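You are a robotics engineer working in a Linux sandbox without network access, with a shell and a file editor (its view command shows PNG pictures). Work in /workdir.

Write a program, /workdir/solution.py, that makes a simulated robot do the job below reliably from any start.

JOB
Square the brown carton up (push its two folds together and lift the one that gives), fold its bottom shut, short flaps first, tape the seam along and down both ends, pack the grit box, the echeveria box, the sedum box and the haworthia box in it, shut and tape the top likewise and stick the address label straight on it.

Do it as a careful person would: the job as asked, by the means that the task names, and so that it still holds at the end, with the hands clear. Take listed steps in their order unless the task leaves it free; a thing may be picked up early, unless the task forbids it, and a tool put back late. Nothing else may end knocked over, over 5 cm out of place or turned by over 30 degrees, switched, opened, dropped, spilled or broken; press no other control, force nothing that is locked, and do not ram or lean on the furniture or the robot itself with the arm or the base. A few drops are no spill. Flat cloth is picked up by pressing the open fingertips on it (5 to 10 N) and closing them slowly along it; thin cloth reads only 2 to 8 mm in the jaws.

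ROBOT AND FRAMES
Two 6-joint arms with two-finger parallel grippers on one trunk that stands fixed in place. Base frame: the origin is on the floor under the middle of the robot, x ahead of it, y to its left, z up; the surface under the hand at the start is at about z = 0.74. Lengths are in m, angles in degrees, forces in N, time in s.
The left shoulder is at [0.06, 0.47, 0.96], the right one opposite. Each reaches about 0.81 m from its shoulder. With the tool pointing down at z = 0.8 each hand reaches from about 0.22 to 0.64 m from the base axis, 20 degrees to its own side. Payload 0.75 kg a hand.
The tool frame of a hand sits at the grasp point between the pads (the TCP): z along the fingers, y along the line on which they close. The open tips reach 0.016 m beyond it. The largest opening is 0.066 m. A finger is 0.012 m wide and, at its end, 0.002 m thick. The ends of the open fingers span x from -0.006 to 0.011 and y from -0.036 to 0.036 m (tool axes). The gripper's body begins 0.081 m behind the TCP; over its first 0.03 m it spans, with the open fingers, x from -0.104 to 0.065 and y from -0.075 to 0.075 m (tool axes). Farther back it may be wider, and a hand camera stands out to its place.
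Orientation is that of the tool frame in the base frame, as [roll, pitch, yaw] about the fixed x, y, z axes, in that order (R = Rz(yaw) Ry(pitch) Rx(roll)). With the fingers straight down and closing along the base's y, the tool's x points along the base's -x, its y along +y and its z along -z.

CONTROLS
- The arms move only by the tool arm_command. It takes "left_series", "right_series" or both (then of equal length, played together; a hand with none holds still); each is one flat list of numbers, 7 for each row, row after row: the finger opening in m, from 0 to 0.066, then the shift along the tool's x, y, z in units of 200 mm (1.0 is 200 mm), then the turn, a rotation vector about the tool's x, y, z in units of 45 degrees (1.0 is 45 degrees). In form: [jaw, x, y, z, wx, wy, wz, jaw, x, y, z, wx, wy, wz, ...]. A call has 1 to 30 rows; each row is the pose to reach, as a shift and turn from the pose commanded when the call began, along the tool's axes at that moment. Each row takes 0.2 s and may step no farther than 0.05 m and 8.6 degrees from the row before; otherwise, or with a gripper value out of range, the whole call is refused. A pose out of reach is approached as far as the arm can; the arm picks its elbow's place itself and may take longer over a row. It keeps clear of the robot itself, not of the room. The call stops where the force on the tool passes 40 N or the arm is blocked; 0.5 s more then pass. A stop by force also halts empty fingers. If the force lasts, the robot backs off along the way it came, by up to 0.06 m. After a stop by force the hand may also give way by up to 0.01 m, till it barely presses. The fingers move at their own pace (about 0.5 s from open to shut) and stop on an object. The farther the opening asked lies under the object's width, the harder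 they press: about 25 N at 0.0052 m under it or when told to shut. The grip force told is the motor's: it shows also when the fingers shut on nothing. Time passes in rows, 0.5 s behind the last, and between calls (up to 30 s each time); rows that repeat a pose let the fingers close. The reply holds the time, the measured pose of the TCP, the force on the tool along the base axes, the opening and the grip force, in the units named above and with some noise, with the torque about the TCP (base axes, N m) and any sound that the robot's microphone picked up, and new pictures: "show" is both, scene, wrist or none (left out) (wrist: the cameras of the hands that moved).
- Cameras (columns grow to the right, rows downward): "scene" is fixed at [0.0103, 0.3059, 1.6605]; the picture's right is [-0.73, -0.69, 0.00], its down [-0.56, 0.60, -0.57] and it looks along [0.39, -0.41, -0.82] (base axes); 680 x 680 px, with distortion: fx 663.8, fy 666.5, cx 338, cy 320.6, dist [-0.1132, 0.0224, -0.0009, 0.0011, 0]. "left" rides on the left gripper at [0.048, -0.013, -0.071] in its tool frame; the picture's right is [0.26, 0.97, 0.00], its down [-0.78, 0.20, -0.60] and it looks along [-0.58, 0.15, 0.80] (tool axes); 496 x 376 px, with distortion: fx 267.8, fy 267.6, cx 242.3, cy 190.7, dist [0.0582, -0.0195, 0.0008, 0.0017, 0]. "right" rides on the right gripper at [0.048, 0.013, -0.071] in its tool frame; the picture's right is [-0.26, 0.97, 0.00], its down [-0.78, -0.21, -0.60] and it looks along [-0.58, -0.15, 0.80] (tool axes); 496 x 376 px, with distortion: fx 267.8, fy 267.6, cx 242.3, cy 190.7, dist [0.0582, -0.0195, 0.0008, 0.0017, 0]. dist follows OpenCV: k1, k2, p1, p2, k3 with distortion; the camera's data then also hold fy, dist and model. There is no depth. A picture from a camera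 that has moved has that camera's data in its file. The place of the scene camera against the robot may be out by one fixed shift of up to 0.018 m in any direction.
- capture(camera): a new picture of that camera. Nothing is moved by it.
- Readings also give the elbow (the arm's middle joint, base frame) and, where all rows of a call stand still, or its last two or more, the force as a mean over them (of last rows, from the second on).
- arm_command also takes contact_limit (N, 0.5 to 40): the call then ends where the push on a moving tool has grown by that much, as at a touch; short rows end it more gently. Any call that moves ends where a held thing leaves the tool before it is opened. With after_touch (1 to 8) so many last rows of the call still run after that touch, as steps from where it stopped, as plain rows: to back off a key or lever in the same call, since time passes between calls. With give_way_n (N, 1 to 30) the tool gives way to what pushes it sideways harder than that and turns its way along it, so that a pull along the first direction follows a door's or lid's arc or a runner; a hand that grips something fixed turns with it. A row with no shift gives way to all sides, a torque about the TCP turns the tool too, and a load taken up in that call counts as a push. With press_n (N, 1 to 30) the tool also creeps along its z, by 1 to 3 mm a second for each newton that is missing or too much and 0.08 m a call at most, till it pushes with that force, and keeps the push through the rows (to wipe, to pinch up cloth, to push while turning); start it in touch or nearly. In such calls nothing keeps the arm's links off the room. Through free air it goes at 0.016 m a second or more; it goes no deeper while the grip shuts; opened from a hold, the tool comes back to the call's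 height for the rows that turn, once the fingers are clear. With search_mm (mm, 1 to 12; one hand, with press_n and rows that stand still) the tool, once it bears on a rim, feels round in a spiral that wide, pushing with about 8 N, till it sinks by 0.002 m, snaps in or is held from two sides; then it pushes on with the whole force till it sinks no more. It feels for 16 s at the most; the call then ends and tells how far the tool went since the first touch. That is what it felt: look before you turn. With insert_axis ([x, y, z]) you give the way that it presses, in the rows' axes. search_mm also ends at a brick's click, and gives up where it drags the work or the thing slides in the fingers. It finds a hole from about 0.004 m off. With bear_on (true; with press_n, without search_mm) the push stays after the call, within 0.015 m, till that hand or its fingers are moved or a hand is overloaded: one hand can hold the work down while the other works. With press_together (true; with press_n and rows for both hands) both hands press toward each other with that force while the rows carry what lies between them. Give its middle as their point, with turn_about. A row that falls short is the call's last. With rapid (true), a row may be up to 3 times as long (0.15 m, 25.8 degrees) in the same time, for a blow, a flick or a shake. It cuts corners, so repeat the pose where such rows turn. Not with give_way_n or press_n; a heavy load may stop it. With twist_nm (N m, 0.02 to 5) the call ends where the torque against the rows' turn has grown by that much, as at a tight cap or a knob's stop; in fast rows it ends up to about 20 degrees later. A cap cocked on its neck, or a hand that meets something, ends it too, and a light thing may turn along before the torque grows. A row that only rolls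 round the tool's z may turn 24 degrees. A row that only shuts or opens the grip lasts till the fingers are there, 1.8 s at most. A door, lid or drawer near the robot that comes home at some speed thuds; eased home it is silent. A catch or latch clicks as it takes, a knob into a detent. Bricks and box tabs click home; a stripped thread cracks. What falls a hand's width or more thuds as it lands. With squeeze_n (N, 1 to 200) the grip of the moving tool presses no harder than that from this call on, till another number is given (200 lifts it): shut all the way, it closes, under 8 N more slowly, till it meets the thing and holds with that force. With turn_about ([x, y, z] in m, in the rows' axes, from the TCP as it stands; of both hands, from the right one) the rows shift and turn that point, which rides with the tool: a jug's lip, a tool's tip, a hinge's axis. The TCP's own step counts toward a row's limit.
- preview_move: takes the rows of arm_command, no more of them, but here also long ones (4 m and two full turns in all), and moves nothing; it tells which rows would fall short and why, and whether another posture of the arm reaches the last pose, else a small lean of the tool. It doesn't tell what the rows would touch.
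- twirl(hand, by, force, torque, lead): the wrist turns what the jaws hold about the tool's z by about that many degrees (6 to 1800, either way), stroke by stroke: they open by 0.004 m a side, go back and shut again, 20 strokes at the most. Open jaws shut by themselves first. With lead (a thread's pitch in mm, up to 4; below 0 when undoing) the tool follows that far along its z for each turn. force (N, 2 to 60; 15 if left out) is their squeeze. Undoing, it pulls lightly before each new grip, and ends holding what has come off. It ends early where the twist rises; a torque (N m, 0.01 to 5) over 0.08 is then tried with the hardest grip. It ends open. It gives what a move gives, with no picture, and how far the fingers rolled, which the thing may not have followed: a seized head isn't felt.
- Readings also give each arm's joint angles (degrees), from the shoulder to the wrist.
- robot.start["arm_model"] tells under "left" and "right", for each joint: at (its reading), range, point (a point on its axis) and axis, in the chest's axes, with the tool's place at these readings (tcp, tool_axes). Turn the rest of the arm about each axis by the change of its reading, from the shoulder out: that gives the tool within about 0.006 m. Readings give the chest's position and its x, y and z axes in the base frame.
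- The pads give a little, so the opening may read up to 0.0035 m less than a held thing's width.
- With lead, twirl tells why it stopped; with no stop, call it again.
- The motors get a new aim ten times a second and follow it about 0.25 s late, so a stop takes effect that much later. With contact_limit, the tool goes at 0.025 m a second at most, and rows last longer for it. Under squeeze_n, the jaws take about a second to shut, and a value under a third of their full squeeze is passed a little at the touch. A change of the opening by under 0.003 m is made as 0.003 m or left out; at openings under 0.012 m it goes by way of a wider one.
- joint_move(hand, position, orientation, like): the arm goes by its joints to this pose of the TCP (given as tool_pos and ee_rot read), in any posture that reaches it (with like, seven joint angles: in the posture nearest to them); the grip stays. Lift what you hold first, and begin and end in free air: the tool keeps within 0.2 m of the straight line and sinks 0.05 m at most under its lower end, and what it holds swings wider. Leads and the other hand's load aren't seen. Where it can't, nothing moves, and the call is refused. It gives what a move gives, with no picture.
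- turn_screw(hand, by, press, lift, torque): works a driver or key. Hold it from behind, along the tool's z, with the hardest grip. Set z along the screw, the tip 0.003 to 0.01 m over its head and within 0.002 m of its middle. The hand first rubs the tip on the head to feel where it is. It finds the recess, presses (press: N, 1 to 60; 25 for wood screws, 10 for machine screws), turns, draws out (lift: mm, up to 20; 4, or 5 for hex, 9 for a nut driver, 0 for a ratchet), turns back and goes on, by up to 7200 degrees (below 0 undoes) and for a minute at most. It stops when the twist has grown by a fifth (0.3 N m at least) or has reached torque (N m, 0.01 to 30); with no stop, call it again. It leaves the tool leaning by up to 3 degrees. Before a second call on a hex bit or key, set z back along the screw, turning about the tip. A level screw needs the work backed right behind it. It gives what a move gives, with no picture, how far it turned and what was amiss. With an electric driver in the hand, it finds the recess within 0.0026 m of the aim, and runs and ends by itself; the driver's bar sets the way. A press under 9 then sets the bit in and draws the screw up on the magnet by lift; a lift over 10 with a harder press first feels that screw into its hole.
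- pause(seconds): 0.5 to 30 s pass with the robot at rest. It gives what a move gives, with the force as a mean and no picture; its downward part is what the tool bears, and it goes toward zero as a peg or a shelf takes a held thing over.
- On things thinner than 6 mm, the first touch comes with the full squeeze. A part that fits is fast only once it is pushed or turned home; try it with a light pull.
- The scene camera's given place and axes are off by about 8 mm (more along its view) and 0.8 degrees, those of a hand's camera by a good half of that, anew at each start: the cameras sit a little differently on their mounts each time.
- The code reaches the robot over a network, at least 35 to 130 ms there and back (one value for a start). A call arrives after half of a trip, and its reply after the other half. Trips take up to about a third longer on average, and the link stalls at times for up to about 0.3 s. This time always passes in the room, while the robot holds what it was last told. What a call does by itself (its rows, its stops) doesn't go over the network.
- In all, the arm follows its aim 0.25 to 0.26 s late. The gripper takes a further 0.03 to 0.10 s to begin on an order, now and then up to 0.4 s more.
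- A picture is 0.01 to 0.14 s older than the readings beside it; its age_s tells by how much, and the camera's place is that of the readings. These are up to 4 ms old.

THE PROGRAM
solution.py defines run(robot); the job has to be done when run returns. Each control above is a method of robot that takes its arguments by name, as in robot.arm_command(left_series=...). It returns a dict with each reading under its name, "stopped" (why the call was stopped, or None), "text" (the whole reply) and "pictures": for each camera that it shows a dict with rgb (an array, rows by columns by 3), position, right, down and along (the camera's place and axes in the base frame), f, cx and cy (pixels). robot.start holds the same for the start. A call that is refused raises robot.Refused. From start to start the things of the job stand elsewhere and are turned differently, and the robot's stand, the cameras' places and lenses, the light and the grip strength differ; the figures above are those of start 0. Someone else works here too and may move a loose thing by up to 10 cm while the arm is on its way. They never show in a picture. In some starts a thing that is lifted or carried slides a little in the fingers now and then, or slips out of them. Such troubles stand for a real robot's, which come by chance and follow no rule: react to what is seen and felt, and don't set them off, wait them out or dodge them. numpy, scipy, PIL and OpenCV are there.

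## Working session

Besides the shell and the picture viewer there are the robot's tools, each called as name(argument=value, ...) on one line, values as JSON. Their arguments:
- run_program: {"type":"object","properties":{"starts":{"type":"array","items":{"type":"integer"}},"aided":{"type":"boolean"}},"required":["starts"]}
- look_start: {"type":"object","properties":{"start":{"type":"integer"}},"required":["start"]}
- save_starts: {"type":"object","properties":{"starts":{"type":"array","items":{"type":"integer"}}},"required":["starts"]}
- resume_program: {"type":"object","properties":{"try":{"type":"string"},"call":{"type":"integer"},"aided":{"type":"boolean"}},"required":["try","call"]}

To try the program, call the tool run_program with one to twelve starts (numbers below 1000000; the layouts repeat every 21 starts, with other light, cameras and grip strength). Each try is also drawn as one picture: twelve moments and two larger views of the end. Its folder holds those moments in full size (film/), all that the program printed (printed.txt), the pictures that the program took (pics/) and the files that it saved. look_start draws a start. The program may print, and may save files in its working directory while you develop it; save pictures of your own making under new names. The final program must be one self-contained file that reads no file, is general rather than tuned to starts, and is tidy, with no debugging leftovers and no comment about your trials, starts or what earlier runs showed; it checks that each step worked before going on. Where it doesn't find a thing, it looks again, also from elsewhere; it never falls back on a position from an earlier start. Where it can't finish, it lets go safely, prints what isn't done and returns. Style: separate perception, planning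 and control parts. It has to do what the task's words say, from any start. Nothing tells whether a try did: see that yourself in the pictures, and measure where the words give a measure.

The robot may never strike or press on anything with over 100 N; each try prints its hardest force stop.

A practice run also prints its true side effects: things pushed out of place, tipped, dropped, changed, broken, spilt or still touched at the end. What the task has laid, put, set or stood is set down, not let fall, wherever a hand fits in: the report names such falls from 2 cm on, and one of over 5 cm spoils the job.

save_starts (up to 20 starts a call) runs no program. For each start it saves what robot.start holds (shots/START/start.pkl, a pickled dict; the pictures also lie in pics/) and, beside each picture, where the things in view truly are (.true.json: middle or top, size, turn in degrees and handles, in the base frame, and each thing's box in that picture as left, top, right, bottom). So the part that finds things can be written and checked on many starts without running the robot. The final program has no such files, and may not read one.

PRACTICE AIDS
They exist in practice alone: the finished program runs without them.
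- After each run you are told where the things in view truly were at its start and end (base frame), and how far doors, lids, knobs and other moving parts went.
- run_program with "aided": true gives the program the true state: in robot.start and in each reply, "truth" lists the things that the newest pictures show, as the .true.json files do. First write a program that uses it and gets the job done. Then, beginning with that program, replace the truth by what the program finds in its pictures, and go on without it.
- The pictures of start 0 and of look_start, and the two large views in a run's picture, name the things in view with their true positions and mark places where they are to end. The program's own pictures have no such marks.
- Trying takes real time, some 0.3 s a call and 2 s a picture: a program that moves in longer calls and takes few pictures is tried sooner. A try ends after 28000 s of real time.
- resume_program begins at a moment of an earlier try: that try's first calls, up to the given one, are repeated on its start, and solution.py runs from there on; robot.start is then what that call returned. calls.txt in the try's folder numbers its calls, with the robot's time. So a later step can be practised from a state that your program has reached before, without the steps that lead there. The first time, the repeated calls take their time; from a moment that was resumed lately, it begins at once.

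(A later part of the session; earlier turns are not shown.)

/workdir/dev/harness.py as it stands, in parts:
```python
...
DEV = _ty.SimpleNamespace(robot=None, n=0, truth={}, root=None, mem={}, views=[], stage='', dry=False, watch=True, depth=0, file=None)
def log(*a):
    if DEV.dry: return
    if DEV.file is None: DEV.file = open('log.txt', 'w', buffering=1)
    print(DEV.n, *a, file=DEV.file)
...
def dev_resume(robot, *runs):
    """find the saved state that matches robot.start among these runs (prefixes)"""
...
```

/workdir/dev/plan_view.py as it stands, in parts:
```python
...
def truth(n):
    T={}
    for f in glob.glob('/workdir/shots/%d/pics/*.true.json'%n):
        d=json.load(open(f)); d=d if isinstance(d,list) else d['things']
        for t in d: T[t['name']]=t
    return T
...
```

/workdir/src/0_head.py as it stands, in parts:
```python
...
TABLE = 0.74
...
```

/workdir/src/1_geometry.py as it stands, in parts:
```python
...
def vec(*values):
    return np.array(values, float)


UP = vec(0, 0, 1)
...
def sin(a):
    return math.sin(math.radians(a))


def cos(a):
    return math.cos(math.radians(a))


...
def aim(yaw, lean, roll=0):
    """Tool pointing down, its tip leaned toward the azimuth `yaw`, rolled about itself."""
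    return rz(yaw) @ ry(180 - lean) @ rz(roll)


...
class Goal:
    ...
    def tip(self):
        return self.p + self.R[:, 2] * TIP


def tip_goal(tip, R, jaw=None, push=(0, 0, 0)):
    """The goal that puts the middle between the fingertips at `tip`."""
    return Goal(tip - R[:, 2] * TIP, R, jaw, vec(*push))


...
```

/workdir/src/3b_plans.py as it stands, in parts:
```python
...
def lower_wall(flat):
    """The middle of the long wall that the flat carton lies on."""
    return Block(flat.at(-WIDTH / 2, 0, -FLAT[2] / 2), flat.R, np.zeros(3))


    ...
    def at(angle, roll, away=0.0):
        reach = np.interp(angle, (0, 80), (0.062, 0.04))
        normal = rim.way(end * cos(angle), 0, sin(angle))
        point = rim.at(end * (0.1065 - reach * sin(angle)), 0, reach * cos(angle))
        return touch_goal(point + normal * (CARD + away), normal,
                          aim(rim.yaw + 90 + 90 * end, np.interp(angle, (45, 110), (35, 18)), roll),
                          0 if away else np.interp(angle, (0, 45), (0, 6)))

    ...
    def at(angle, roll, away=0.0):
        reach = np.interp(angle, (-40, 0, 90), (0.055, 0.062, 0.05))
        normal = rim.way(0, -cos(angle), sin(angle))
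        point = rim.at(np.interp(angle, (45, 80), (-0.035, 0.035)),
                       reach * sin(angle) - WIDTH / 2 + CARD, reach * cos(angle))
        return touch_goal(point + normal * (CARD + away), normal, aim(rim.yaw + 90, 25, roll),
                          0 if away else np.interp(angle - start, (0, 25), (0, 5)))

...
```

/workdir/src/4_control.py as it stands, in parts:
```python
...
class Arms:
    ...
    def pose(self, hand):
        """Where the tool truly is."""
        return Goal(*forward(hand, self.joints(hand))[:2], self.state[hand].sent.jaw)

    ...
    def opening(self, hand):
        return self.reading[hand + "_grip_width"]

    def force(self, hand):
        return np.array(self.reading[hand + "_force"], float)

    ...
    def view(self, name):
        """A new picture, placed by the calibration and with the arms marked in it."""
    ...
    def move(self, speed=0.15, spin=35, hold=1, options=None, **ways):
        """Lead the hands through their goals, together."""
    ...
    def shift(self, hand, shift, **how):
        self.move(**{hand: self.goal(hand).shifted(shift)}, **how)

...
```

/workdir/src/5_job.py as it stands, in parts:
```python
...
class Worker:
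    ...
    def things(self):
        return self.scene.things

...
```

resume_program(try="053_start10", call=200, aided=true)

```text
start 10: the program ran to its end; ended at 319 s after 85 calls; force stops 1, the hardest at 40 N; side effects: none; picture: runs/057_start10/film.png
truly, at the start (base frame, m): brown carton middle [0.44, -0.105, 0.742], turned -76.0 degrees; grit box middle [0.581, 0.243, 0.756], turned -111.0 degrees; brown carton inside top [0.399, -0.115, 0.818], turned -76.0 degrees; echeveria box middle [0.383, 0.095, 0.76], turned -169.0 degrees; sedum box middle [0.444, 0.252, 0.76], turned 82.0 degrees; haworthia box middle [0.525, 0.133, 0.76], turned 48.0 degrees; address label middle [0.667, 0.105, 0.815], turned -87.0 degrees; brown carton left bottom flap middle [0.352, -0.091, 0.748], turned to 0.0 degrees (shut 90.0, open 0.0); brown carton front bottom flap middle [0.356, -0.126, 0.742], turned to 0.0 degrees (shut 90.0, open 0.0); brown carton left wall middle [0.432, -0.071, 0.748], turned to 2.0 degrees (shut 90.0, open 0.0); brown carton left top flap middle [0.512, -0.051, 0.748], turned to 0.0 degrees (shut 90.0, open 0.0); brown carton back bottom flap middle [0.392, -0.271, 0.751], turned to 0.0 degrees (shut 90.0, open 0.0); brown carton front top flap middle [0.524, -0.084, 0.742], turned to 0.0 degrees (shut 90.0, open 0.0); brown carton back wall middle [0.476, -0.25, 0.751], turned to 178.0 degrees (shut 90.0, open 0.0); brown carton right bottom flap middle [0.405, -0.304, 0.744], turned to -0.0 degrees (shut 90.0, open 0.0); brown carton right wall middle [0.485, -0.285, 0.744], turned to 2.0 degrees (shut 90.0, open 0.0)
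truly, at the end (base frame, m): brown carton middle [0.411, -0.099, 0.742], turned -70.0 degrees; grit box middle [0.581, 0.243, 0.756], turned -111.0 degrees; brown carton inside top [0.371, -0.113, 0.818], turned -70.0 degrees; echeveria box middle [0.376, 0.158, 0.76], turned 173.0 degrees; sedum box middle [0.444, 0.252, 0.76], turned 82.0 degrees; haworthia box middle [0.344, 0.259, 0.76], turned 60.0 degrees; address label middle [0.667, 0.105, 0.815], turned -87.0 degrees; brown carton right wall middle [0.475, -0.273, 0.744], turned to 2.0 degrees (shut 90.0, open 0.0); brown carton left wall middle [0.399, -0.066, 0.748], turned to 2.0 degrees (shut 90.0, open 0.0); brown carton right bottom flap middle [0.397, -0.301, 0.745], turned to 0.5 degrees (shut 90.0, open 0.0); brown carton back wall middle [0.463, -0.24, 0.751], turned to 178.0 degrees (shut 90.0, open 0.0); brown carton left bottom flap middle [0.321, -0.094, 0.748], turned to -0.3 degrees (shut 90.0, open 0.0); brown carton left top flap middle [0.476, -0.038, 0.748], turned to 0.0 degrees (shut 90.0, open 0.0); brown carton back bottom flap middle [0.381, -0.269, 0.751], turned to -0.1 degrees (shut 90.0, open 0.0); brown carton back top flap middle [0.544, -0.21, 0.751], turned to 0.0 degrees (shut 90.0, open 0.0); brown carton front bottom flap middle [0.33, -0.129, 0.742], turned to 0.7 degrees (shut 90.0, open 0.0)
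truly, parts that move: brown carton left bottom flap turns from 90 (shut) to 0 (open) degrees: 0 at the start, -0.3 to 0 on the way, -0.3 at the end; brown carton front bottom flap turns from 90 (shut) to 0 (open) degrees: 0 at the start, 0 to 0.7 on the way, 0.7 at the end; brown carton left wall turns from 90 (shut) to 0 (open) degrees: 2 at the start, 2 to 3.6 on the way, 2 at the end; brown carton left top flap turns from 90 (shut) to 0 (open) degrees: 0 at the start, 0 to 0 on the way, 0 at the end; brown carton back bottom flap turns from 90 (shut) to 0 (open) degrees: 0 at the start, -0.1 to 0 on the way, -0.1 at the end; brown carton front top flap turns from 90 (shut) to 0 (open) degrees: 0 at the start, 0 to 0.4 on the way, 0.4 at the end; brown carton back wall turns from 90 (shut) to 0 (open) degrees: 178 at the start, 176.4 to 178 on the way, 178 at the end; brown carton right bottom flap turns from 90 (shut) to 0 (open) degrees: -0 at the start, -0 to 0.5 on the way, 0.5 at the end
FAILED in  Failure('a move was stopped: stopped in row 4 (left hand): the force on the tool passed its limit at 40 N (the readings are from after the stop); the 
end at call 285 real 145 s
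```

```bash
cd /workdir && grep -E "ATTEMPT|MOVED|ODD" runs/057_start10/log.txt | cut -c1-200
```

```text
208    MOVED brown carton [0.434, -0.156, 0.742] -74.0 -> [0.429, -0.143, 0.742] -73.0 tilt 0 since 207 hand 0.13
222 ATTEMPT 35 -8 dz 3.2 2.7 gap 374.6 7:2.0 9:2.0 11:2.0 13:2.0 16:2.0 19:2.0 20:2.0
227    MOVED brown carton [0.429, -0.142, 0.746] -73.0 -> [0.422, -0.124, 0.746] -71.0 tilt 2 since 226 hand 0.14
237 ATTEMPT 35 -20 dz 1.5 1.7 gap 350.2 7:2.0 6:2.0 1:2.0 OVER
242    MOVED brown carton [0.42, -0.124, 0.746] -72.0 -> [0.413, -0.111, 0.753] -71.0 tilt 4 since 241 hand 0.13
262 ATTEMPT 45 -8 dz 2.1 3.7 gap 374.2 7:2.0 9:2.0 12:2.0 14:2.0 16:2.0 17:2.0 23:2.0
272    MOVED brown carton [0.415, -0.109, 0.742] -70.0 -> [0.408, -0.093, 0.742] -70.0 tilt 0 since 271 hand 0.13
278 ATTEMPT 35 27 dz 6.0 7.3 gap 370.4 7:2.0 9:2.0 10:3.6
285    ODD arm_command {'stopped': 'stopped in row 4 (left hand): the force on the tool passed its limit at 40 N (the readings are from after the stop); the commanded pose is now the measured one'}
```

```bash
cd /workdir && cat > tmp/e.py <<'E'
DRY = ('053_start10/', 200)
def lw(): return DEV.truth['left wall']['now']
def attempt(j, base, leanL, roll, hl, leanR, h):
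    a = j.arms; X = base.R[:, 0]
    def L(x, z, F, down=6): return tip_goal(base.at(x, 0, z), aim(base.yaw, leanL, roll), 0.0, F * X - down * UP)
    def R(x, z, F, down=0): return tip_goal(base.at(x, 0, z), aim(base.yaw + 180, leanR, 90), 0.0, -F * X - down * UP)
    DEV.watch = False; foot = 0.006 * sin(leanL) if roll != -90 else 0.001; xl = -0.112 - (0.002 if roll == -90 else 0.0085 if roll == 180 else 0.0035) * cos(leanL)
    a.move(left=L(-0.135, 0.03, 0, 0), speed=0.08, spin=60)
    a.move(left=L(-0.133, 0.012, 0, 0), right=R(0.28, 0.012, 0), speed=0.05)
    a.move(left=L(-0.13, foot, 0, 4), right=R(0.28, 0.001, 0, 5), speed=0.02, hold=2)
    z0 = a.pose('right').tip[2] - TABLE; zl0 = a.pose('left').tip[2] - TABLE
    z, zl = z0 + h, zl0 + hl; down = 0 if hl else 6
    for _ in range(4):
        a.move(left=L(xl, zl, 0, down / 2), right=R(0.272, z, 0), speed=0.02, hold=2); e = a.pose('right').tip[2] - TABLE - z0 - h; el = a.pose('left').tip[2] - TABLE - zl0 - hl
        if abs(e) < 0.0006 + (leanR < 20) and (not hl or abs(el) < 0.0005): break
        z -= e; zl -= el * bool(hl)
    a.move(left=L(xl, zl, 3, down), right=R(0.26, z, 3), speed=0.01, hold=2); dz = a.pose('right').tip[2] - TABLE - z0; dl = a.pose('left').tip[2] - TABLE - zl0; out = []
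    for F, up in ((5, 0.002), (7, 0.006), (9, 0.009), (11, 0.01), (13, 0.01), (16, 0.01), (19, 0.01)):
        a.move(left=L(xl, zl, F, down), right=R(0.26, z + up, F), speed=0.02, hold=2); a.view('scene', 'x', True)
        gap = (a.pose('right').tip - a.pose('left').tip) @ X
        out.append('%d:%.1f' % (-round(a.force('right') @ -X), lw()))
        if gap < 0.36: out.append('OVER'); break
        if lw() > 2.6: break
    log('ATTEMPT', leanL, roll, 'dl %.1f %.1f' % (1000 * dl, 1000 * (a.pose('left').tip[2] - TABLE - zl0)), leanR, 'dz %.1f' % (1000 * dz), 'gap %.1f' % (1000 * gap), *out)
    a.move(left=L(xl, zl, 0, down), right=R(0.263, z + 0.004, 0), speed=0.02, hold=3)
    a.move(right=R(0.28, 0.012, 0), speed=0.04); a.move(left=L(-0.13, zl + 0.002, 0, 0), speed=0.04); a.view('scene', 'x', True)
def trial(robot):
    j = dev_resume(robot, '053'); base = lower_wall(j.things['flat'])
    for how in ((35, -90, 0.002, 8, 0.002), (35, -90, 0.003, 8, 0.002), (35, -90, 0.004, 8, 0.002), (60, -90, 0, 8, 0.002), (20, 0, 0, 8, 0.002), (24, 0, 0, 8, 0.002), (30, 0, 0, 8, 0.002), (24, 0, 0, 27, 0.008), (24, 0, 0, 27, 0.006)):
        if how[0] < 60: attempt(j, base, *how)
E
./go 0
```

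```text
end at call 297 real 1 s
dry run ok, calls up to 297
```

resume_program(try="053_start10", call=200, aided=true)

```text
start 10: the program ran to its end; ended at 377 s after 134 calls; force stops 0; side effects: none; picture: runs/058_start10/film.png
truly, at the start (base frame, m): brown carton middle [0.44, -0.105, 0.742], turned -76.0 degrees; grit box middle [0.581, 0.243, 0.756], turned -111.0 degrees; brown carton inside top [0.399, -0.115, 0.818], turned -76.0 degrees; echeveria box middle [0.383, 0.095, 0.76], turned -169.0 degrees; sedum box middle [0.444, 0.252, 0.76], turned 82.0 degrees; haworthia box middle [0.525, 0.133, 0.76], turned 48.0 degrees; address label middle [0.667, 0.105, 0.815], turned -87.0 degrees; brown carton left bottom flap middle [0.352, -0.091, 0.748], turned to 0.0 degrees (shut 90.0, open 0.0); brown carton front bottom flap middle [0.356, -0.126, 0.742], turned to 0.0 degrees (shut 90.0, open 0.0); brown carton left wall middle [0.432, -0.071, 0.748], turned to 2.0 degrees (shut 90.0, open 0.0); brown carton left top flap middle [0.512, -0.051, 0.748], turned to 0.0 degrees (shut 90.0, open 0.0); brown carton back bottom flap middle [0.392, -0.271, 0.751], turned to 0.0 degrees (shut 90.0, open 0.0); brown carton front top flap middle [0.524, -0.084, 0.742], turned to 0.0 degrees (shut 90.0, open 0.0); brown carton back wall middle [0.476, -0.25, 0.751], turned to 178.0 degrees (shut 90.0, open 0.0); brown carton right bottom flap middle [0.405, -0.304, 0.744], turned to -0.0 degrees (shut 90.0, open 0.0); brown carton right wall middle [0.485, -0.285, 0.744], turned to 2.0 degrees (shut 90.0, open 0.0)
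truly, at the end (base frame, m): brown carton middle [0.423, -0.106, 0.742], turned -73.0 degrees; grit box middle [0.581, 0.243, 0.756], turned -111.0 degrees; brown carton inside top [0.383, -0.118, 0.818], turned -73.0 degrees; echeveria box middle [0.379, 0.141, 0.76], turned -180.0 degrees; sedum box middle [0.444, 0.252, 0.76], turned 82.0 degrees; haworthia box middle [0.344, 0.259, 0.76], turned 60.0 degrees; address label middle [0.667, 0.105, 0.815], turned -87.0 degrees; brown carton left wall middle [0.413, -0.072, 0.748], turned to 2.0 degrees (shut 90.0, open 0.0); brown carton left top flap middle [0.492, -0.048, 0.748], turned to 0.1 degrees (shut 90.0, open 0.0); brown carton left bottom flap middle [0.334, -0.096, 0.748], turned to 0.0 degrees (shut 90.0, open 0.0); brown carton front top flap middle [0.506, -0.081, 0.742], turned to 0.0 degrees (shut 90.0, open 0.0); brown carton front bottom flap middle [0.341, -0.131, 0.742], turned to 0.0 degrees (shut 90.0, open 0.0); red tape gun middle [0.597, -0.526, 0.769], turned -1.0 degrees; brown carton right wall middle [0.477, -0.283, 0.744], turned to 2.0 degrees (shut 90.0, open 0.0); brown carton right top flap middle [0.556, -0.259, 0.744], turned to -0.1 degrees (shut 90.0, open 0.0); brown carton back wall middle [0.466, -0.249, 0.751], turned to 178.0 degrees (shut 90.0, open 0.0)
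truly, parts that move: brown carton left bottom flap turns from 90 (shut) to 0 (open) degrees: 0 at the start, 0 to 0 on the way, 0 at the end; brown carton front bottom flap turns from 90 (shut) to 0 (open) degrees: 0 at the start, 0 to 0 on the way, 0 at the end; brown carton left wall turns from 90 (shut) to 0 (open) degrees: 2 at the start, 2 to 6.1 on the way, 2 at the end; brown carton left top flap turns from 90 (shut) to 0 (open) degrees: 0 at the start, 0 to 0.1 on the way, 0.1 at the end; brown carton back bottom flap turns from 90 (shut) to 0 (open) degrees: 0 at the start, 0 to 0.1 on the way, 0.1 at the end; brown carton front top flap turns from 90 (shut) to 0 (open) degrees: 0 at the start, 0 to 0 on the way, 0 at the end; brown carton back wall turns from 90 (shut) to 0 (open) degrees: 178 at the start, 173.9 to 178 on the way, 178 at the end; brown carton right bottom flap turns from 90 (shut) to 0 (open) degrees: -0 at the start, -0.1 to -0 on the way, -0.1 at the end
end at call 334 real 181 s
```

```bash
cd /workdir && grep -E "ATTEMPT|MOVED|ODD" runs/058_start10/log.txt | cut -c1-200
```

```text
218 ATTEMPT 35 -90 dl 3.3 3.3 8 dz 2.3 gap 371.4 6:2.0 9:2.0 10:2.0 13:2.0 14:2.0 18:6.1
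240 ATTEMPT 35 -90 dl 1.8 2.4 8 dz 1.7 gap 372.4 7:2.0 10:2.0 12:2.0 13:2.0 13:4.9
251    MOVED brown carton [0.435, -0.159, 0.742] -75.0 -> [0.43, -0.144, 0.742] -75.0 tilt 0 since 250 hand 0.11
252 ATTEMPT 35 -90 dl 6.5 8.1 8 dz 2.3 gap 351.4 2:2.0 OVER
255    MOVED brown carton [0.43, -0.144, 0.742] -75.0 -> [0.427, -0.131, 0.742] -75.0 tilt 0 since 254 hand 0.12
267 ATTEMPT 20 0 dl -0.4 1.0 8 dz -0.1 gap 350.1 3:2.0 5:2.0 3:2.0 OVER
270    MOVED brown carton [0.427, -0.142, 0.742] -75.0 -> [0.424, -0.13, 0.742] -75.0 tilt 0 since 269 hand 0.11
280 ATTEMPT 24 0 dl 0.5 0.9 8 dz 1.2 gap 353.9 2:2.0 3:2.0 OVER
300    MOVED brown carton [0.431, -0.148, 0.744] -76.0 -> [0.418, -0.117, 0.742] -75.0 tilt 0 since 299 hand 0.10
301 ATTEMPT 30 0 dl 0.8 5.6 8 dz 1.1 gap 315.0 4:2.0 6:2.0 6:2.0 9:2.0 10:2.0 1:2.0 OVER
304    MOVED brown carton [0.418, -0.116, 0.742] -75.0 -> [0.424, -0.092, 0.742] -77.0 tilt 0 since 303 hand 0.09
316 ATTEMPT 24 0 dl 0.1 -0.2 27 dz 7.1 gap 350.5 1:2.0 1:2.0 OVER
319    MOVED brown carton [0.423, -0.112, 0.742] -74.0 -> [0.423, -0.099, 0.742] -75.0 tilt 0 since 318 hand 0.09
330 ATTEMPT 24 0 dl 0.3 0.1 27 dz 7.3 gap 351.1 2:2.0 1:2.0 OVER
333    MOVED brown carton [0.424, -0.12, 0.742] -72.0 -> [0.423, -0.106, 0.742] -73.0 tilt 0 since 332 hand 0.09
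```

```bash
cd /workdir && cat > tmp/e.py <<'E'
DRY = ('053_start10/', 200)
def lw(): return DEV.truth['left wall']['now']
def attempt(j, base, wl, leanR, wr):
    a = j.arms; X = base.R[:, 0]
    def foot(x, z, yaw, lean, roll, w, push):
        R = aim(yaw, lean, roll); up = R[:, 1] * np.sign(R[2, 1]) * (w / 2 + 0.002)
        return tip_goal(base.at(x, 0, z + 2 * up[2]) - up, R, w, push)
    def L(x, z, F, down=6): return foot(x, z, base.yaw, 35, -90, wl, F * X - down * UP)
    def R(x, z, F, down=0): return foot(x, z, base.yaw + 180, leanR, 90, wr, -F * X - down * UP)
    DEV.watch = False; xl = -0.111
    a.move(left=L(-0.128, 0.012, 0, 0), right=R(0.275, 0.012, 0), speed=0.05, hold=5)
    a.move(left=L(-0.125, 0, 0, 4), right=R(0.273, 0, 0, 4), speed=0.02, hold=1)
    a.move(left=L(xl, 0, 3, 4), right=R(0.26, 0, 3, 4), speed=0.015, hold=2); out = ['w %.1f %.1f' % (1000 * a.opening('left'), 1000 * a.opening('right'))]
    for F, up, down in ((5, 0, 2), (5, 0.004, 0), (7, 0.008, 0), (9, 0.009, 0), (11, 0.01, 0), (13, 0.01, 0), (16, 0.01, 0), (19, 0.01, 0)):
        a.move(left=L(xl, 0, F), right=R(0.26, up, F, down), speed=0.02, hold=2)
        if down: continue
        a.view('scene', 'x', True)
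        gap = (a.pose('right').tip - a.pose('left').tip) @ X
        out.append('%d:%.1f' % (-round(a.force('right') @ -X), lw()))
        if gap < 0.36: out.append('OVER'); break
        if lw() > 2.6: break
    log('ATTEMPT', wl, leanR, wr, *out, 'gap %.1f' % (1000 * gap), 'w %.1f %.1f' % (1000 * a.opening('left'), 1000 * a.opening('right')), 'zR %.1f' % (1000 * (a.pose('right').tip[2] - TABLE)), DEV.truth['left wall']['centre'][2])
    a.move(left=L(xl, 0, 0), right=R(0.263, 0.004, 0), speed=0.02, hold=3)
    a.move(right=R(0.275, 0.012, 0), speed=0.04); a.move(left=L(-0.125, 0.002, 0, 0), speed=0.04)
def trial(robot):
    j = dev_resume(robot, '053'); base = lower_wall(j.things['flat'])
    for how in ((0.003, 8, 0), (0.0045, 8, 0), (0.006, 8, 0), (0, 27, 0.012), (0, 27, 0.015), (0, 27, 0.018), (0.004, 27, 0.009), (0.004, 27, 0.012), (0.004, 27, 0.015), (0.004, 27, 0.018), (0.004, 27, 0.021), (0.0075, 27, 0.016)):
        attempt(j, base, *how)
E
./go 0
```

```text
end at call 314 real 1 s
dry run ok, calls up to 314
```

resume_program(try="053_start10", call=200, aided=true)

```text
start 10: the program ran to its end; ended at 449 s after 226 calls; force stops 0; side effects: plant carton right is still touched; picture: runs/059_start10/film.png
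truly, at the start (base frame, m): brown carton middle [0.44, -0.105, 0.742], turned -76.0 degrees; grit box middle [0.581, 0.243, 0.756], turned -111.0 degrees; brown carton inside top [0.399, -0.115, 0.818], turned -76.0 degrees; echeveria box middle [0.383, 0.095, 0.76], turned -169.0 degrees; sedum box middle [0.444, 0.252, 0.76], turned 82.0 degrees; haworthia box middle [0.525, 0.133, 0.76], turned 48.0 degrees; address label middle [0.667, 0.105, 0.815], turned -87.0 degrees; brown carton left bottom flap middle [0.352, -0.091, 0.748], turned to 0.0 degrees (shut 90.0, open 0.0); brown carton front bottom flap middle [0.356, -0.126, 0.742], turned to 0.0 degrees (shut 90.0, open 0.0); brown carton left wall middle [0.432, -0.071, 0.748], turned to 2.0 degrees (shut 90.0, open 0.0); brown carton left top flap middle [0.512, -0.051, 0.748], turned to 0.0 degrees (shut 90.0, open 0.0); brown carton back bottom flap middle [0.392, -0.271, 0.751], turned to 0.0 degrees (shut 90.0, open 0.0); brown carton front top flap middle [0.524, -0.084, 0.742], turned to 0.0 degrees (shut 90.0, open 0.0); brown carton back wall middle [0.476, -0.25, 0.751], turned to 178.0 degrees (shut 90.0, open 0.0); brown carton right bottom flap middle [0.405, -0.304, 0.744], turned to -0.0 degrees (shut 90.0, open 0.0); brown carton right wall middle [0.485, -0.285, 0.744], turned to 2.0 degrees (shut 90.0, open 0.0)
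truly, at the end (base frame, m): brown carton middle [0.436, -0.177, 0.747], turned -76.0 degrees; grit box middle [0.581, 0.243, 0.756], turned -111.0 degrees; brown carton inside top [0.394, -0.185, 0.823], turned -76.0 degrees; echeveria box middle [0.379, 0.141, 0.76], turned -180.0 degrees; sedum box middle [0.444, 0.252, 0.76], turned 82.0 degrees; haworthia box middle [0.344, 0.259, 0.76], turned 60.0 degrees; address label middle [0.667, 0.105, 0.815], turned -87.0 degrees; brown carton right wall middle [0.482, -0.357, 0.757], turned to 2.0 degrees (shut 90.0, open 0.0); brown carton right top flap middle [0.562, -0.336, 0.757], turned to -0.0 degrees (shut 90.0, open 0.0); brown carton left wall middle [0.428, -0.143, 0.752], turned to 2.0 degrees (shut 90.0, open 0.0); brown carton back wall middle [0.473, -0.322, 0.762], turned to 178.0 degrees (shut 90.0, open 0.0); red tape gun middle [0.597, -0.526, 0.769], turned -1.0 degrees; brown carton left top flap middle [0.507, -0.123, 0.752], turned to 0.0 degrees (shut 90.0, open 0.0); brown carton back top flap middle [0.557, -0.301, 0.762], turned to 0.1 degrees (shut 90.0, open 0.0); brown carton left bottom flap middle [0.348, -0.164, 0.751], turned to -0.2 degrees (shut 90.0, open 0.0); brown carton back bottom flap middle [0.39, -0.344, 0.761], turned to 0.1 degrees (shut 90.0, open 0.0)
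truly, parts that move: brown carton left bottom flap turns from 90 (shut) to 0 (open) degrees: 0 at the start, -0.3 to 0 on the way, -0.2 at the end; brown carton front bottom flap turns from 90 (shut) to 0 (open) degrees: 0 at the start, 0 to 0.7 on the way, 0.5 at the end; brown carton left wall turns from 90 (shut) to 0 (open) degrees: 2 at the start, 2 to 4.7 on the way, 2 at the end; brown carton left top flap turns from 90 (shut) to 0 (open) degrees: 0 at the start, 0 to 0 on the way, 0 at the end; brown carton back bottom flap turns from 90 (shut) to 0 (open) degrees: 0 at the start, 0 to 0.1 on the way, 0.1 at the end; brown carton front top flap turns from 90 (shut) to 0 (open) degrees: 0 at the start, 0 to 0.3 on the way, 0.2 at the end; brown carton back wall turns from 90 (shut) to 0 (open) degrees: 178 at the start, 175.3 to 178 on the way, 178 at the end; brown carton right bottom flap turns from 90 (shut) to 0 (open) degrees: -0 at the start, -0 to -0 on the way, -0 at the end
end at call 426 real 308 s
```

```bash
cd /workdir && grep -E "ATTEMPT|MOVED|ODD" runs/059_start10/log.txt | cut -c1-200
```

```text
212 ATTEMPT 0.003 8 0 w 2.0 0.0 6:2.0 8:2.0 10:2.0 12:4.2 gap 373.9 w 0.3 0.0 zR 7.6 0.751
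227 ATTEMPT 0.0045 8 0 w 4.1 0.0 6:2.0 9:2.0 11:2.0 11:3.2 gap 374.6 w 2.4 0.0 zR 7.6 0.75
248 ATTEMPT 0.006 8 0 w 5.8 0.0 5:2.0 8:2.0 10:2.0 11:2.0 14:2.0 15:2.0 19:2.0 gap 374.3 w 2.7 0.0 zR 8.5 0.75
263 ATTEMPT 0 27 0.012 w 0.0 12.6 5:2.0 8:2.0 9:2.0 13:3.9 gap 375.6 w 0.0 9.9 zR 12.4 0.751
280 ATTEMPT 0 27 0.015 w 0.0 15.6 7:2.0 8:2.0 11:2.0 13:2.1 13:4.7 gap 377.1 w 0.0 12.6 zR 14.1 0.752
297 ATTEMPT 0 27 0.018 w 0.0 18.4 7:2.0 9:2.0 11:2.0 12:2.0 13:3.8 gap 377.8 w 0.0 15.6 zR 12.2 0.751
318 ATTEMPT 0.004 27 0.009 w 4.1 8.5 6:2.0 6:2.0 8:2.0 10:2.0 12:2.0 17:2.0 16:2.0 gap 373.6 w 1.0 4.4 zR 11.2 0.749
320    MOVED brown carton [0.434, -0.165, 0.743] -76.0 -> [0.438, -0.177, 0.745] -76.0 tilt 2 since 319 hand 0.13
325    MOVED brown carton [0.443, -0.171, 0.743] -77.0 -> [0.433, -0.157, 0.742] -76.0 tilt 1 since 324 hand 0.13
339 ATTEMPT 0.004 27 0.012 w 4.1 12.2 6:2.0 6:2.0 8:2.0 9:2.0 13:2.0 16:2.0 18:2.0 gap 375.7 w 1.4 8.5 zR 12.6 0.75
341    MOVED brown carton [0.432, -0.164, 0.744] -76.0 -> [0.438, -0.176, 0.745] -76.0 tilt 2 since 340 hand 0.12
346    MOVED brown carton [0.445, -0.171, 0.744] -77.0 -> [0.433, -0.158, 0.743] -76.0 tilt 1 since 345 hand 0.13
360 ATTEMPT 0.004 27 0.015 w 4.1 15.3 5:2.0 7:2.0 9:2.0 11:2.0 11:2.0 16:2.0 20:2.0 gap 376.7 w 1.4 11.6 zR 13.0 0.75
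362    MOVED brown carton [0.433, -0.162, 0.744] -75.0 -> [0.436, -0.175, 0.745] -76.0 tilt 2 since 361 hand 0.12
367    MOVED brown carton [0.442, -0.173, 0.744] -77.0 -> [0.433, -0.156, 0.743] -76.0 tilt 1 since 366 hand 0.14
381 ATTEMPT 0.004 27 0.018 w 4.1 18.4 6:2.0 7:2.0 9:2.0 11:2.0 13:2.0 15:2.0 18:2.0 gap 378.1 w 1.0 14.3 zR 13.8 0.75
383    MOVED brown carton [0.432, -0.162, 0.744] -76.0 -> [0.436, -0.176, 0.746] -76.0 tilt 2 since 382 hand 0.12
388    MOVED brown carton [0.443, -0.172, 0.744] -77.0 -> [0.433, -0.155, 0.744] -76.0 tilt 1 since 387 hand 0.14
402 ATTEMPT 0.004 27 0.021 w 4.1 21.1 5:2.0 6:2.0 9:2.0 10:2.0 13:2.0 16:2.0 19:2.0 gap 378.6 w 0.7 17.3 zR 15.1 0.751
404    MOVED brown carton [0.433, -0.163, 0.745] -76.0 -> [0.437, -0.176, 0.747] -76.0 tilt 3 since 403 hand 0.12
423 ATTEMPT 0.0075 27 0.016 w 7.8 16.3 6:2.0 7:2.0 8:2.0 12:2.0 13:2.0 17:2.0 20:2.0 gap 378.6 w 5.1 12.2 zR 12.6 0.75
425    MOVED brown carton [0.431, -0.165, 0.744] -76.0 -> [0.436, -0.177, 0.747] -76.0 tilt 2 since 424 hand 0.13
```

```bash
cd /workdir && cp tmp/e.py tmp/e_fold.py && sed -n '/^29[89]\|^3[0-2][0-9] /p' runs/059_start10/log.txt | cut -c1-150 | head -24; ls runs/059_start10/film; python3 - <<'E'
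import cv2,glob
F=sorted(glob.glob('/workdir/runs/059_start10/film/*.png')); print([(f.split('/')[-1],cv2.imread(f).shape) for f in F[-4:]])
E
```

```text
298 attempt L e[1 1 0] F[-2 4 10] w0 R e[-1 2 3] F[-5 1 2] w18 | [450 -232 746] -75 Z[1.0 0.3 -0.0] bbf=0? fbf=0 lbf=0 lw=2 rbf=0?
299 attempt R e[-1 1 0] F[-3 0 0] w18 | [450 -232 746] -75 Z[1.0 0.3 -0.0] bbf=0? fbf=0 lbf=0 lw=2 rbf=0?
300 attempt L e[-1 -1 -1] F[5 -5 -3] w0 | [450 -232 746] -75 Z[1.0 0.3 -0.0] bbf=0? fbf=0 lbf=0 lw=2 rbf=0?
301 attempt L e[-1 -1 -2] F[2 -5 -4] w4 R e[2 -1 1] F[3 -1 -1] w8 | [450 -232 746] -75 Z[1.0 0.3 -0.0] bbf=0? fbf=0 lbf=0 lw=2 rbf=0?
302 attempt L e[-2 2 1] F[-8 10 11] w4 R e[-1 -2 1] F[-3 -3 9] w8 | [450 -232 746] -75 Z[1.0 0.3 -0.0] bbf=0? fbf=0 lbf=0 lw=2 rbf=0?
303 attempt L e[1 2 1] F[-4 8 7] w4 R e[2 -14 2] F[3 -8 7] w8 | [450 -232 746] -75 Z[1.0 0.3 -0.0] bbf=0? fbf=0 lbf=0 lw=2 rbf=0?
304 attempt L e[1 2 1] F[-4 9 9] w4 R e[-1 5 2] F[4 -5 2] w8 | [449 -230 746] -75 Z[1.0 0.3 -0.0] bbf=0? fbf=0 lbf=0 lw=2 rbf=0?
305 attempt L e[1 2 1] F[-5 12 11] w3 R e[-3 5 -2] F[6 -5 -3] w7 | [448 -230 746] -75 Z[1.0 0.3 0.0] bbf=0 fbf=0 lbf=0 lw=2 rbf=0?
307 attempt L e[1 3 0] F[-6 14 10] w3 R e[-3 6 -2] F[5 -5 -4] w7 | [448 -230 748] -75 Z[1.0 0.3 0.0] bbf=0 fbf=0 lbf=0 lw=2 rbf=0?
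309 attempt L e[2 3 0] F[-8 20 10] w3 R e[-3 6 -3] F[7 -6 -3] w6 | [448 -230 748] -75 Z[1.0 0.3 0.0] bbf=0 fbf=0 lbf=0 lw=2 rbf=0?
311 attempt L e[1 3 0] F[-6 16 8] w2 R e[-4 6 -4] F[4 -9 -3] w6 | [448 -230 748] -76 Z[1.0 0.3 0.0] bbf=0 fbf=0 lbf=0 lw=2 rbf=0?
313 attempt L e[2 2 1] F[-5 16 7] w2 R e[-4 6 -3] F[5 -11 -3] w6 | [448 -230 748] -76 Z[1.0 0.3 0.0] bbf=0 fbf=0 lbf=0 lw=2 rbf=0?
315 attempt L e[1 2 0] F[-7 18 8] w1 R e[-4 6 -2] F[9 -15 -3] w5 | [448 -230 749] -76 Z[1.0 0.3 -0.0] bbf=0 fbf=0 lbf=0 lw=2 rbf=0?
317 attempt L e[2 1 1] F[-6 20 7] w1 R e[-5 6 -2] F[3 -16 -3] w4 | [448 -230 749] -76 Z[1.0 0.3 -0.0] bbf=0 fbf=0 lbf=0 lw=2 rbf=0?
318 ATTEMPT 0.004 27 0.009 w 4.1 8.5 6:2.0 6:2.0 8:2.0 10:2.0 12:2.0 17:2.0 16:2.0 gap 373.6 w 1.0 4.4 zR 11.2 0.749
319 attempt L e[1 1 0] F[-5 6 12] w4 R e[-1 0 0] F[-5 1 1] w8 | [452 -238 748] -76 Z[1.0 0.2 0.0] bbf=0 fbf=0 lbf=0 lw=2 rbf=0?
320    MOVED brown carton [0.434, -0.165, 0.743] -76.0 -> [0.438, -0.177, 0.745] -76.0 tilt 2 since 319 hand 0.13
320 attempt R e[0 0 -1] F[-3 1 -1] w8 | [456 -250 751] -76 Z[1.0 0.3 -0.0] bbf=0 fbf=0 lbf=0 lw=2 rbf=0?
321 attempt L e[-1 -1 -1] F[5 -7 -3] w4 | [456 -250 751] -76 Z[1.0 0.3 -0.0] bbf=0 fbf=0 lbf=0 lw=2 rbf=0?
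322 attempt L e[-2 0 -2] F[4 -5 -4] w4 R e[0 0 -1] F[1 0 -2] w12 | [456 -249 752] -76 Z[1.0 0.2 0.0] bbf=0 fbf=0? lbf=0 lw=2 rbf=0?
323 attempt L e[-2 2 1] F[-8 10 12] w4 R e[1 -2 1] F[-1 -1 6] w12 | [457 -249 748] -76 Z[1.0 0.2 0.0] bbf=0 fbf=0 lbf=0 lw=2 rbf=0?
324 attempt L e[2 2 1] F[-4 8 7] w4 R e[3 -11 2] F[4 -7 5] w12 | [459 -244 748] -77 Z[1.0 0.2 0.0] bbf=0 fbf=0 lbf=0 lw=2 rbf=0?
325    MOVED brown carton [0.443, -0.171, 0.743] -77.0 -> [0.433, -0.157, 0.742] -76.0 tilt 1 since 324 hand 0.13
325 attempt L e[2 2 1] F[-4 11 11] w3 R e[-1 5 2] F[2 -4 0] w11 | [452 -230 747] -76 Z[1.0 0.2 0.0] bbf=0 fbf=1 lbf=0 lw=2 rbf=0?
00_233s.png
01_259s.png
02_295s.png
03_327s.png
04_347s.png
05_368s.png
06_399s.png
07_404s.png
08_419s.png
09_424s.png
10_442s.png
11_449s.png
[('08_419s.png', (400, 640, 3)), ('09_424s.png', (400, 640, 3)), ('10_442s.png', (400, 640, 3)), ('11_449s.png', (400, 640, 3))]
```

```bash
cd /workdir && cat > tmp/e.py <<'E'
DRY = ('059_start10/', 321)
def trial(robot):
    j = dev_resume(robot, '059'); a = j.arms
    a.view('right')
    for k in ('brown carton','right wall','back wall'): log(k, DEV.truth[k])
    log(a.pose('right').tip, a.opening('right'))
    for dz in (0.01, 0.02):
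        a.shift('right', vec(0, -0.005, dz), speed=0.03); a.view('right'); log(DEV.truth['right wall'], a.pose('right').tip)
E
./go 0
```

```text
end at call 329 real 0 s
dry run ok, calls up to 329
```

resume_program(try="059_start10", call=321, aided=true)

```text
start 10: the program ran to its end; ended at 359 s after 10 calls; force stops 0; side effects: plant carton right is still touched; picture: runs/060_start10/film.png
truly, at the start (base frame, m): brown carton middle [0.44, -0.105, 0.742], turned -76.0 degrees; grit box middle [0.581, 0.243, 0.756], turned -111.0 degrees; brown carton inside top [0.399, -0.115, 0.818], turned -76.0 degrees; echeveria box middle [0.383, 0.095, 0.76], turned -169.0 degrees; sedum box middle [0.444, 0.252, 0.76], turned 82.0 degrees; haworthia box middle [0.525, 0.133, 0.76], turned 48.0 degrees; address label middle [0.667, 0.105, 0.815], turned -87.0 degrees; brown carton left bottom flap middle [0.352, -0.091, 0.748], turned to 0.0 degrees (shut 90.0, open 0.0); brown carton front bottom flap middle [0.356, -0.126, 0.742], turned to 0.0 degrees (shut 90.0, open 0.0); brown carton left wall middle [0.432, -0.071, 0.748], turned to 2.0 degrees (shut 90.0, open 0.0); brown carton left top flap middle [0.512, -0.051, 0.748], turned to 0.0 degrees (shut 90.0, open 0.0); brown carton back bottom flap middle [0.392, -0.271, 0.751], turned to 0.0 degrees (shut 90.0, open 0.0); brown carton front top flap middle [0.524, -0.084, 0.742], turned to 0.0 degrees (shut 90.0, open 0.0); brown carton back wall middle [0.476, -0.25, 0.751], turned to 178.0 degrees (shut 90.0, open 0.0); brown carton right bottom flap middle [0.405, -0.304, 0.744], turned to -0.0 degrees (shut 90.0, open 0.0); brown carton right wall middle [0.485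, -0.285, 0.744], turned to 2.0 degrees (shut 90.0, open 0.0)
truly, at the end (base frame, m): brown carton middle [0.438, -0.187, 0.754], turned -76.0 degrees; grit box middle [0.581, 0.243, 0.756], turned -111.0 degrees; brown carton inside top [0.395, -0.19, 0.83], turned -76.0 degrees; echeveria box middle [0.379, 0.141, 0.76], turned -180.0 degrees; sedum box middle [0.444, 0.252, 0.76], turned 82.0 degrees; haworthia box middle [0.344, 0.259, 0.76], turned 60.0 degrees; address label middle [0.667, 0.105, 0.815], turned -87.0 degrees; brown carton right wall middle [0.484, -0.365, 0.775], turned to 2.0 degrees (shut 90.0, open 0.0); brown carton back wall middle [0.475, -0.331, 0.778], turned to 178.0 degrees (shut 90.0, open 0.0); brown carton left wall middle [0.43, -0.153, 0.757], turned to 2.0 degrees (shut 90.0, open 0.0); red tape gun middle [0.597, -0.526, 0.769], turned -1.0 degrees; brown carton back top flap middle [0.559, -0.309, 0.779], turned to 0.1 degrees (shut 90.0, open 0.0); brown carton left top flap middle [0.509, -0.132, 0.757], turned to 0.0 degrees (shut 90.0, open 0.0); brown carton left bottom flap middle [0.35, -0.173, 0.756], turned to 0.0 degrees (shut 90.0, open 0.0); brown carton back bottom flap middle [0.391, -0.352, 0.777], turned to 0.1 degrees (shut 90.0, open 0.0); brown carton front top flap middle [0.522, -0.166, 0.755], turned to 0.2 degrees (shut 90.0, open 0.0)
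truly, parts that move: brown carton left bottom flap turns from 90 (shut) to 0 (open) degrees: 0 at the start, 0 to 0 on the way, 0 at the end; brown carton front bottom flap turns from 90 (shut) to 0 (open) degrees: 0 at the start, 0 to 0.1 on the way, 0.1 at the end; brown carton left wall turns from 90 (shut) to 0 (open) degrees: 2 at the start, 2 to 4.7 on the way, 2 at the end; brown carton left top flap turns from 90 (shut) to 0 (open) degrees: 0 at the start, 0 to 0 on the way, 0 at the end; brown carton back bottom flap turns from 90 (shut) to 0 (open) degrees: 0 at the start, 0 to 0.1 on the way, 0.1 at the end; brown carton front top flap turns from 90 (shut) to 0 (open) degrees: 0 at the start, 0 to 0.3 on the way, 0.2 at the end; brown carton back wall turns from 90 (shut) to 0 (open) degrees: 178 at the start, 175.3 to 178 on the way, 178 at the end; brown carton right bottom flap turns from 90 (shut) to 0 (open) degrees: -0 at the start, -0 to -0 on the way, -0 at the end
end at call 331 real 11 s
```

```bash
cd /workdir && cut -c1-260 runs/060_start10/log.txt | grep -v "shift\|trial"; python3 - <<'E'
import cv2,glob,numpy as np
F=sorted(glob.glob('/workdir/runs/060_start10/pics/*right.png'), key=lambda f:int(f.split('/')[-1].split('_')[0]))[-3:]
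a=cv2.imread(F[0]); b=cv2.imread(F[-1])
cv2.imwrite('/workdir/tmp/m.png', np.hstack([cv2.resize(a,None,fx=1.3,fy=1.3), cv2.resize(b,None,fx=1.3,fy=1.3)]))
E
```

```text
321 resumed (np.float64(0.0), '059_start10/', 321)
323 brown carton {'name': 'brown carton', 'centre': [0.438, -0.177, 0.745], 'size': [0.22, 0.096, 0.004], 'yaw': -76.0, 'tilt': 2, 'foot_top_z': [0.74, 0.75], 'n': 323}
323 right wall {'name': 'brown carton right wall', 'centre': [0.484, -0.357, 0.752], 'moves': 'turns', 'axis': [-0.97, -0.25, 0.0], 'pivot': [0.465, -0.284, 0.75], 'now': 2.0, 'shut_open': [90.0, 0.0], 'n': 323}
323 back wall {'name': 'brown carton back wall', 'centre': [0.475, -0.322, 0.758], 'moves': 'turns', 'axis': [-0.97, -0.25, 0.0], 'pivot': [0.502, -0.429, 0.759], 'now': 178.0, 'shut_open': [90.0, 0.0], 'n': 323}
323 [ 0.5121 -0.4345  0.7547] 0.0082
327 {'name': 'brown carton right wall', 'centre': [0.486, -0.361, 0.761], 'moves': 'turns', 'axis': [-0.97, -0.25, -0.02], 'pivot': [0.468, -0.288, 0.756], 'now': 2.0, 'shut_open': [90.0, 0.0], 'n': 327} [ 0.5146 -0.439   0.7659]
331 {'name': 'brown carton right wall', 'centre': [0.484, -0.365, 0.775], 'moves': 'turns', 'axis': [-0.97, -0.25, -0.01], 'pivot': [0.465, -0.293, 0.767], 'now': 2.0, 'shut_open': [90.0, 0.0], 'n': 331} [ 0.5116 -0.4426  0.7833]
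```

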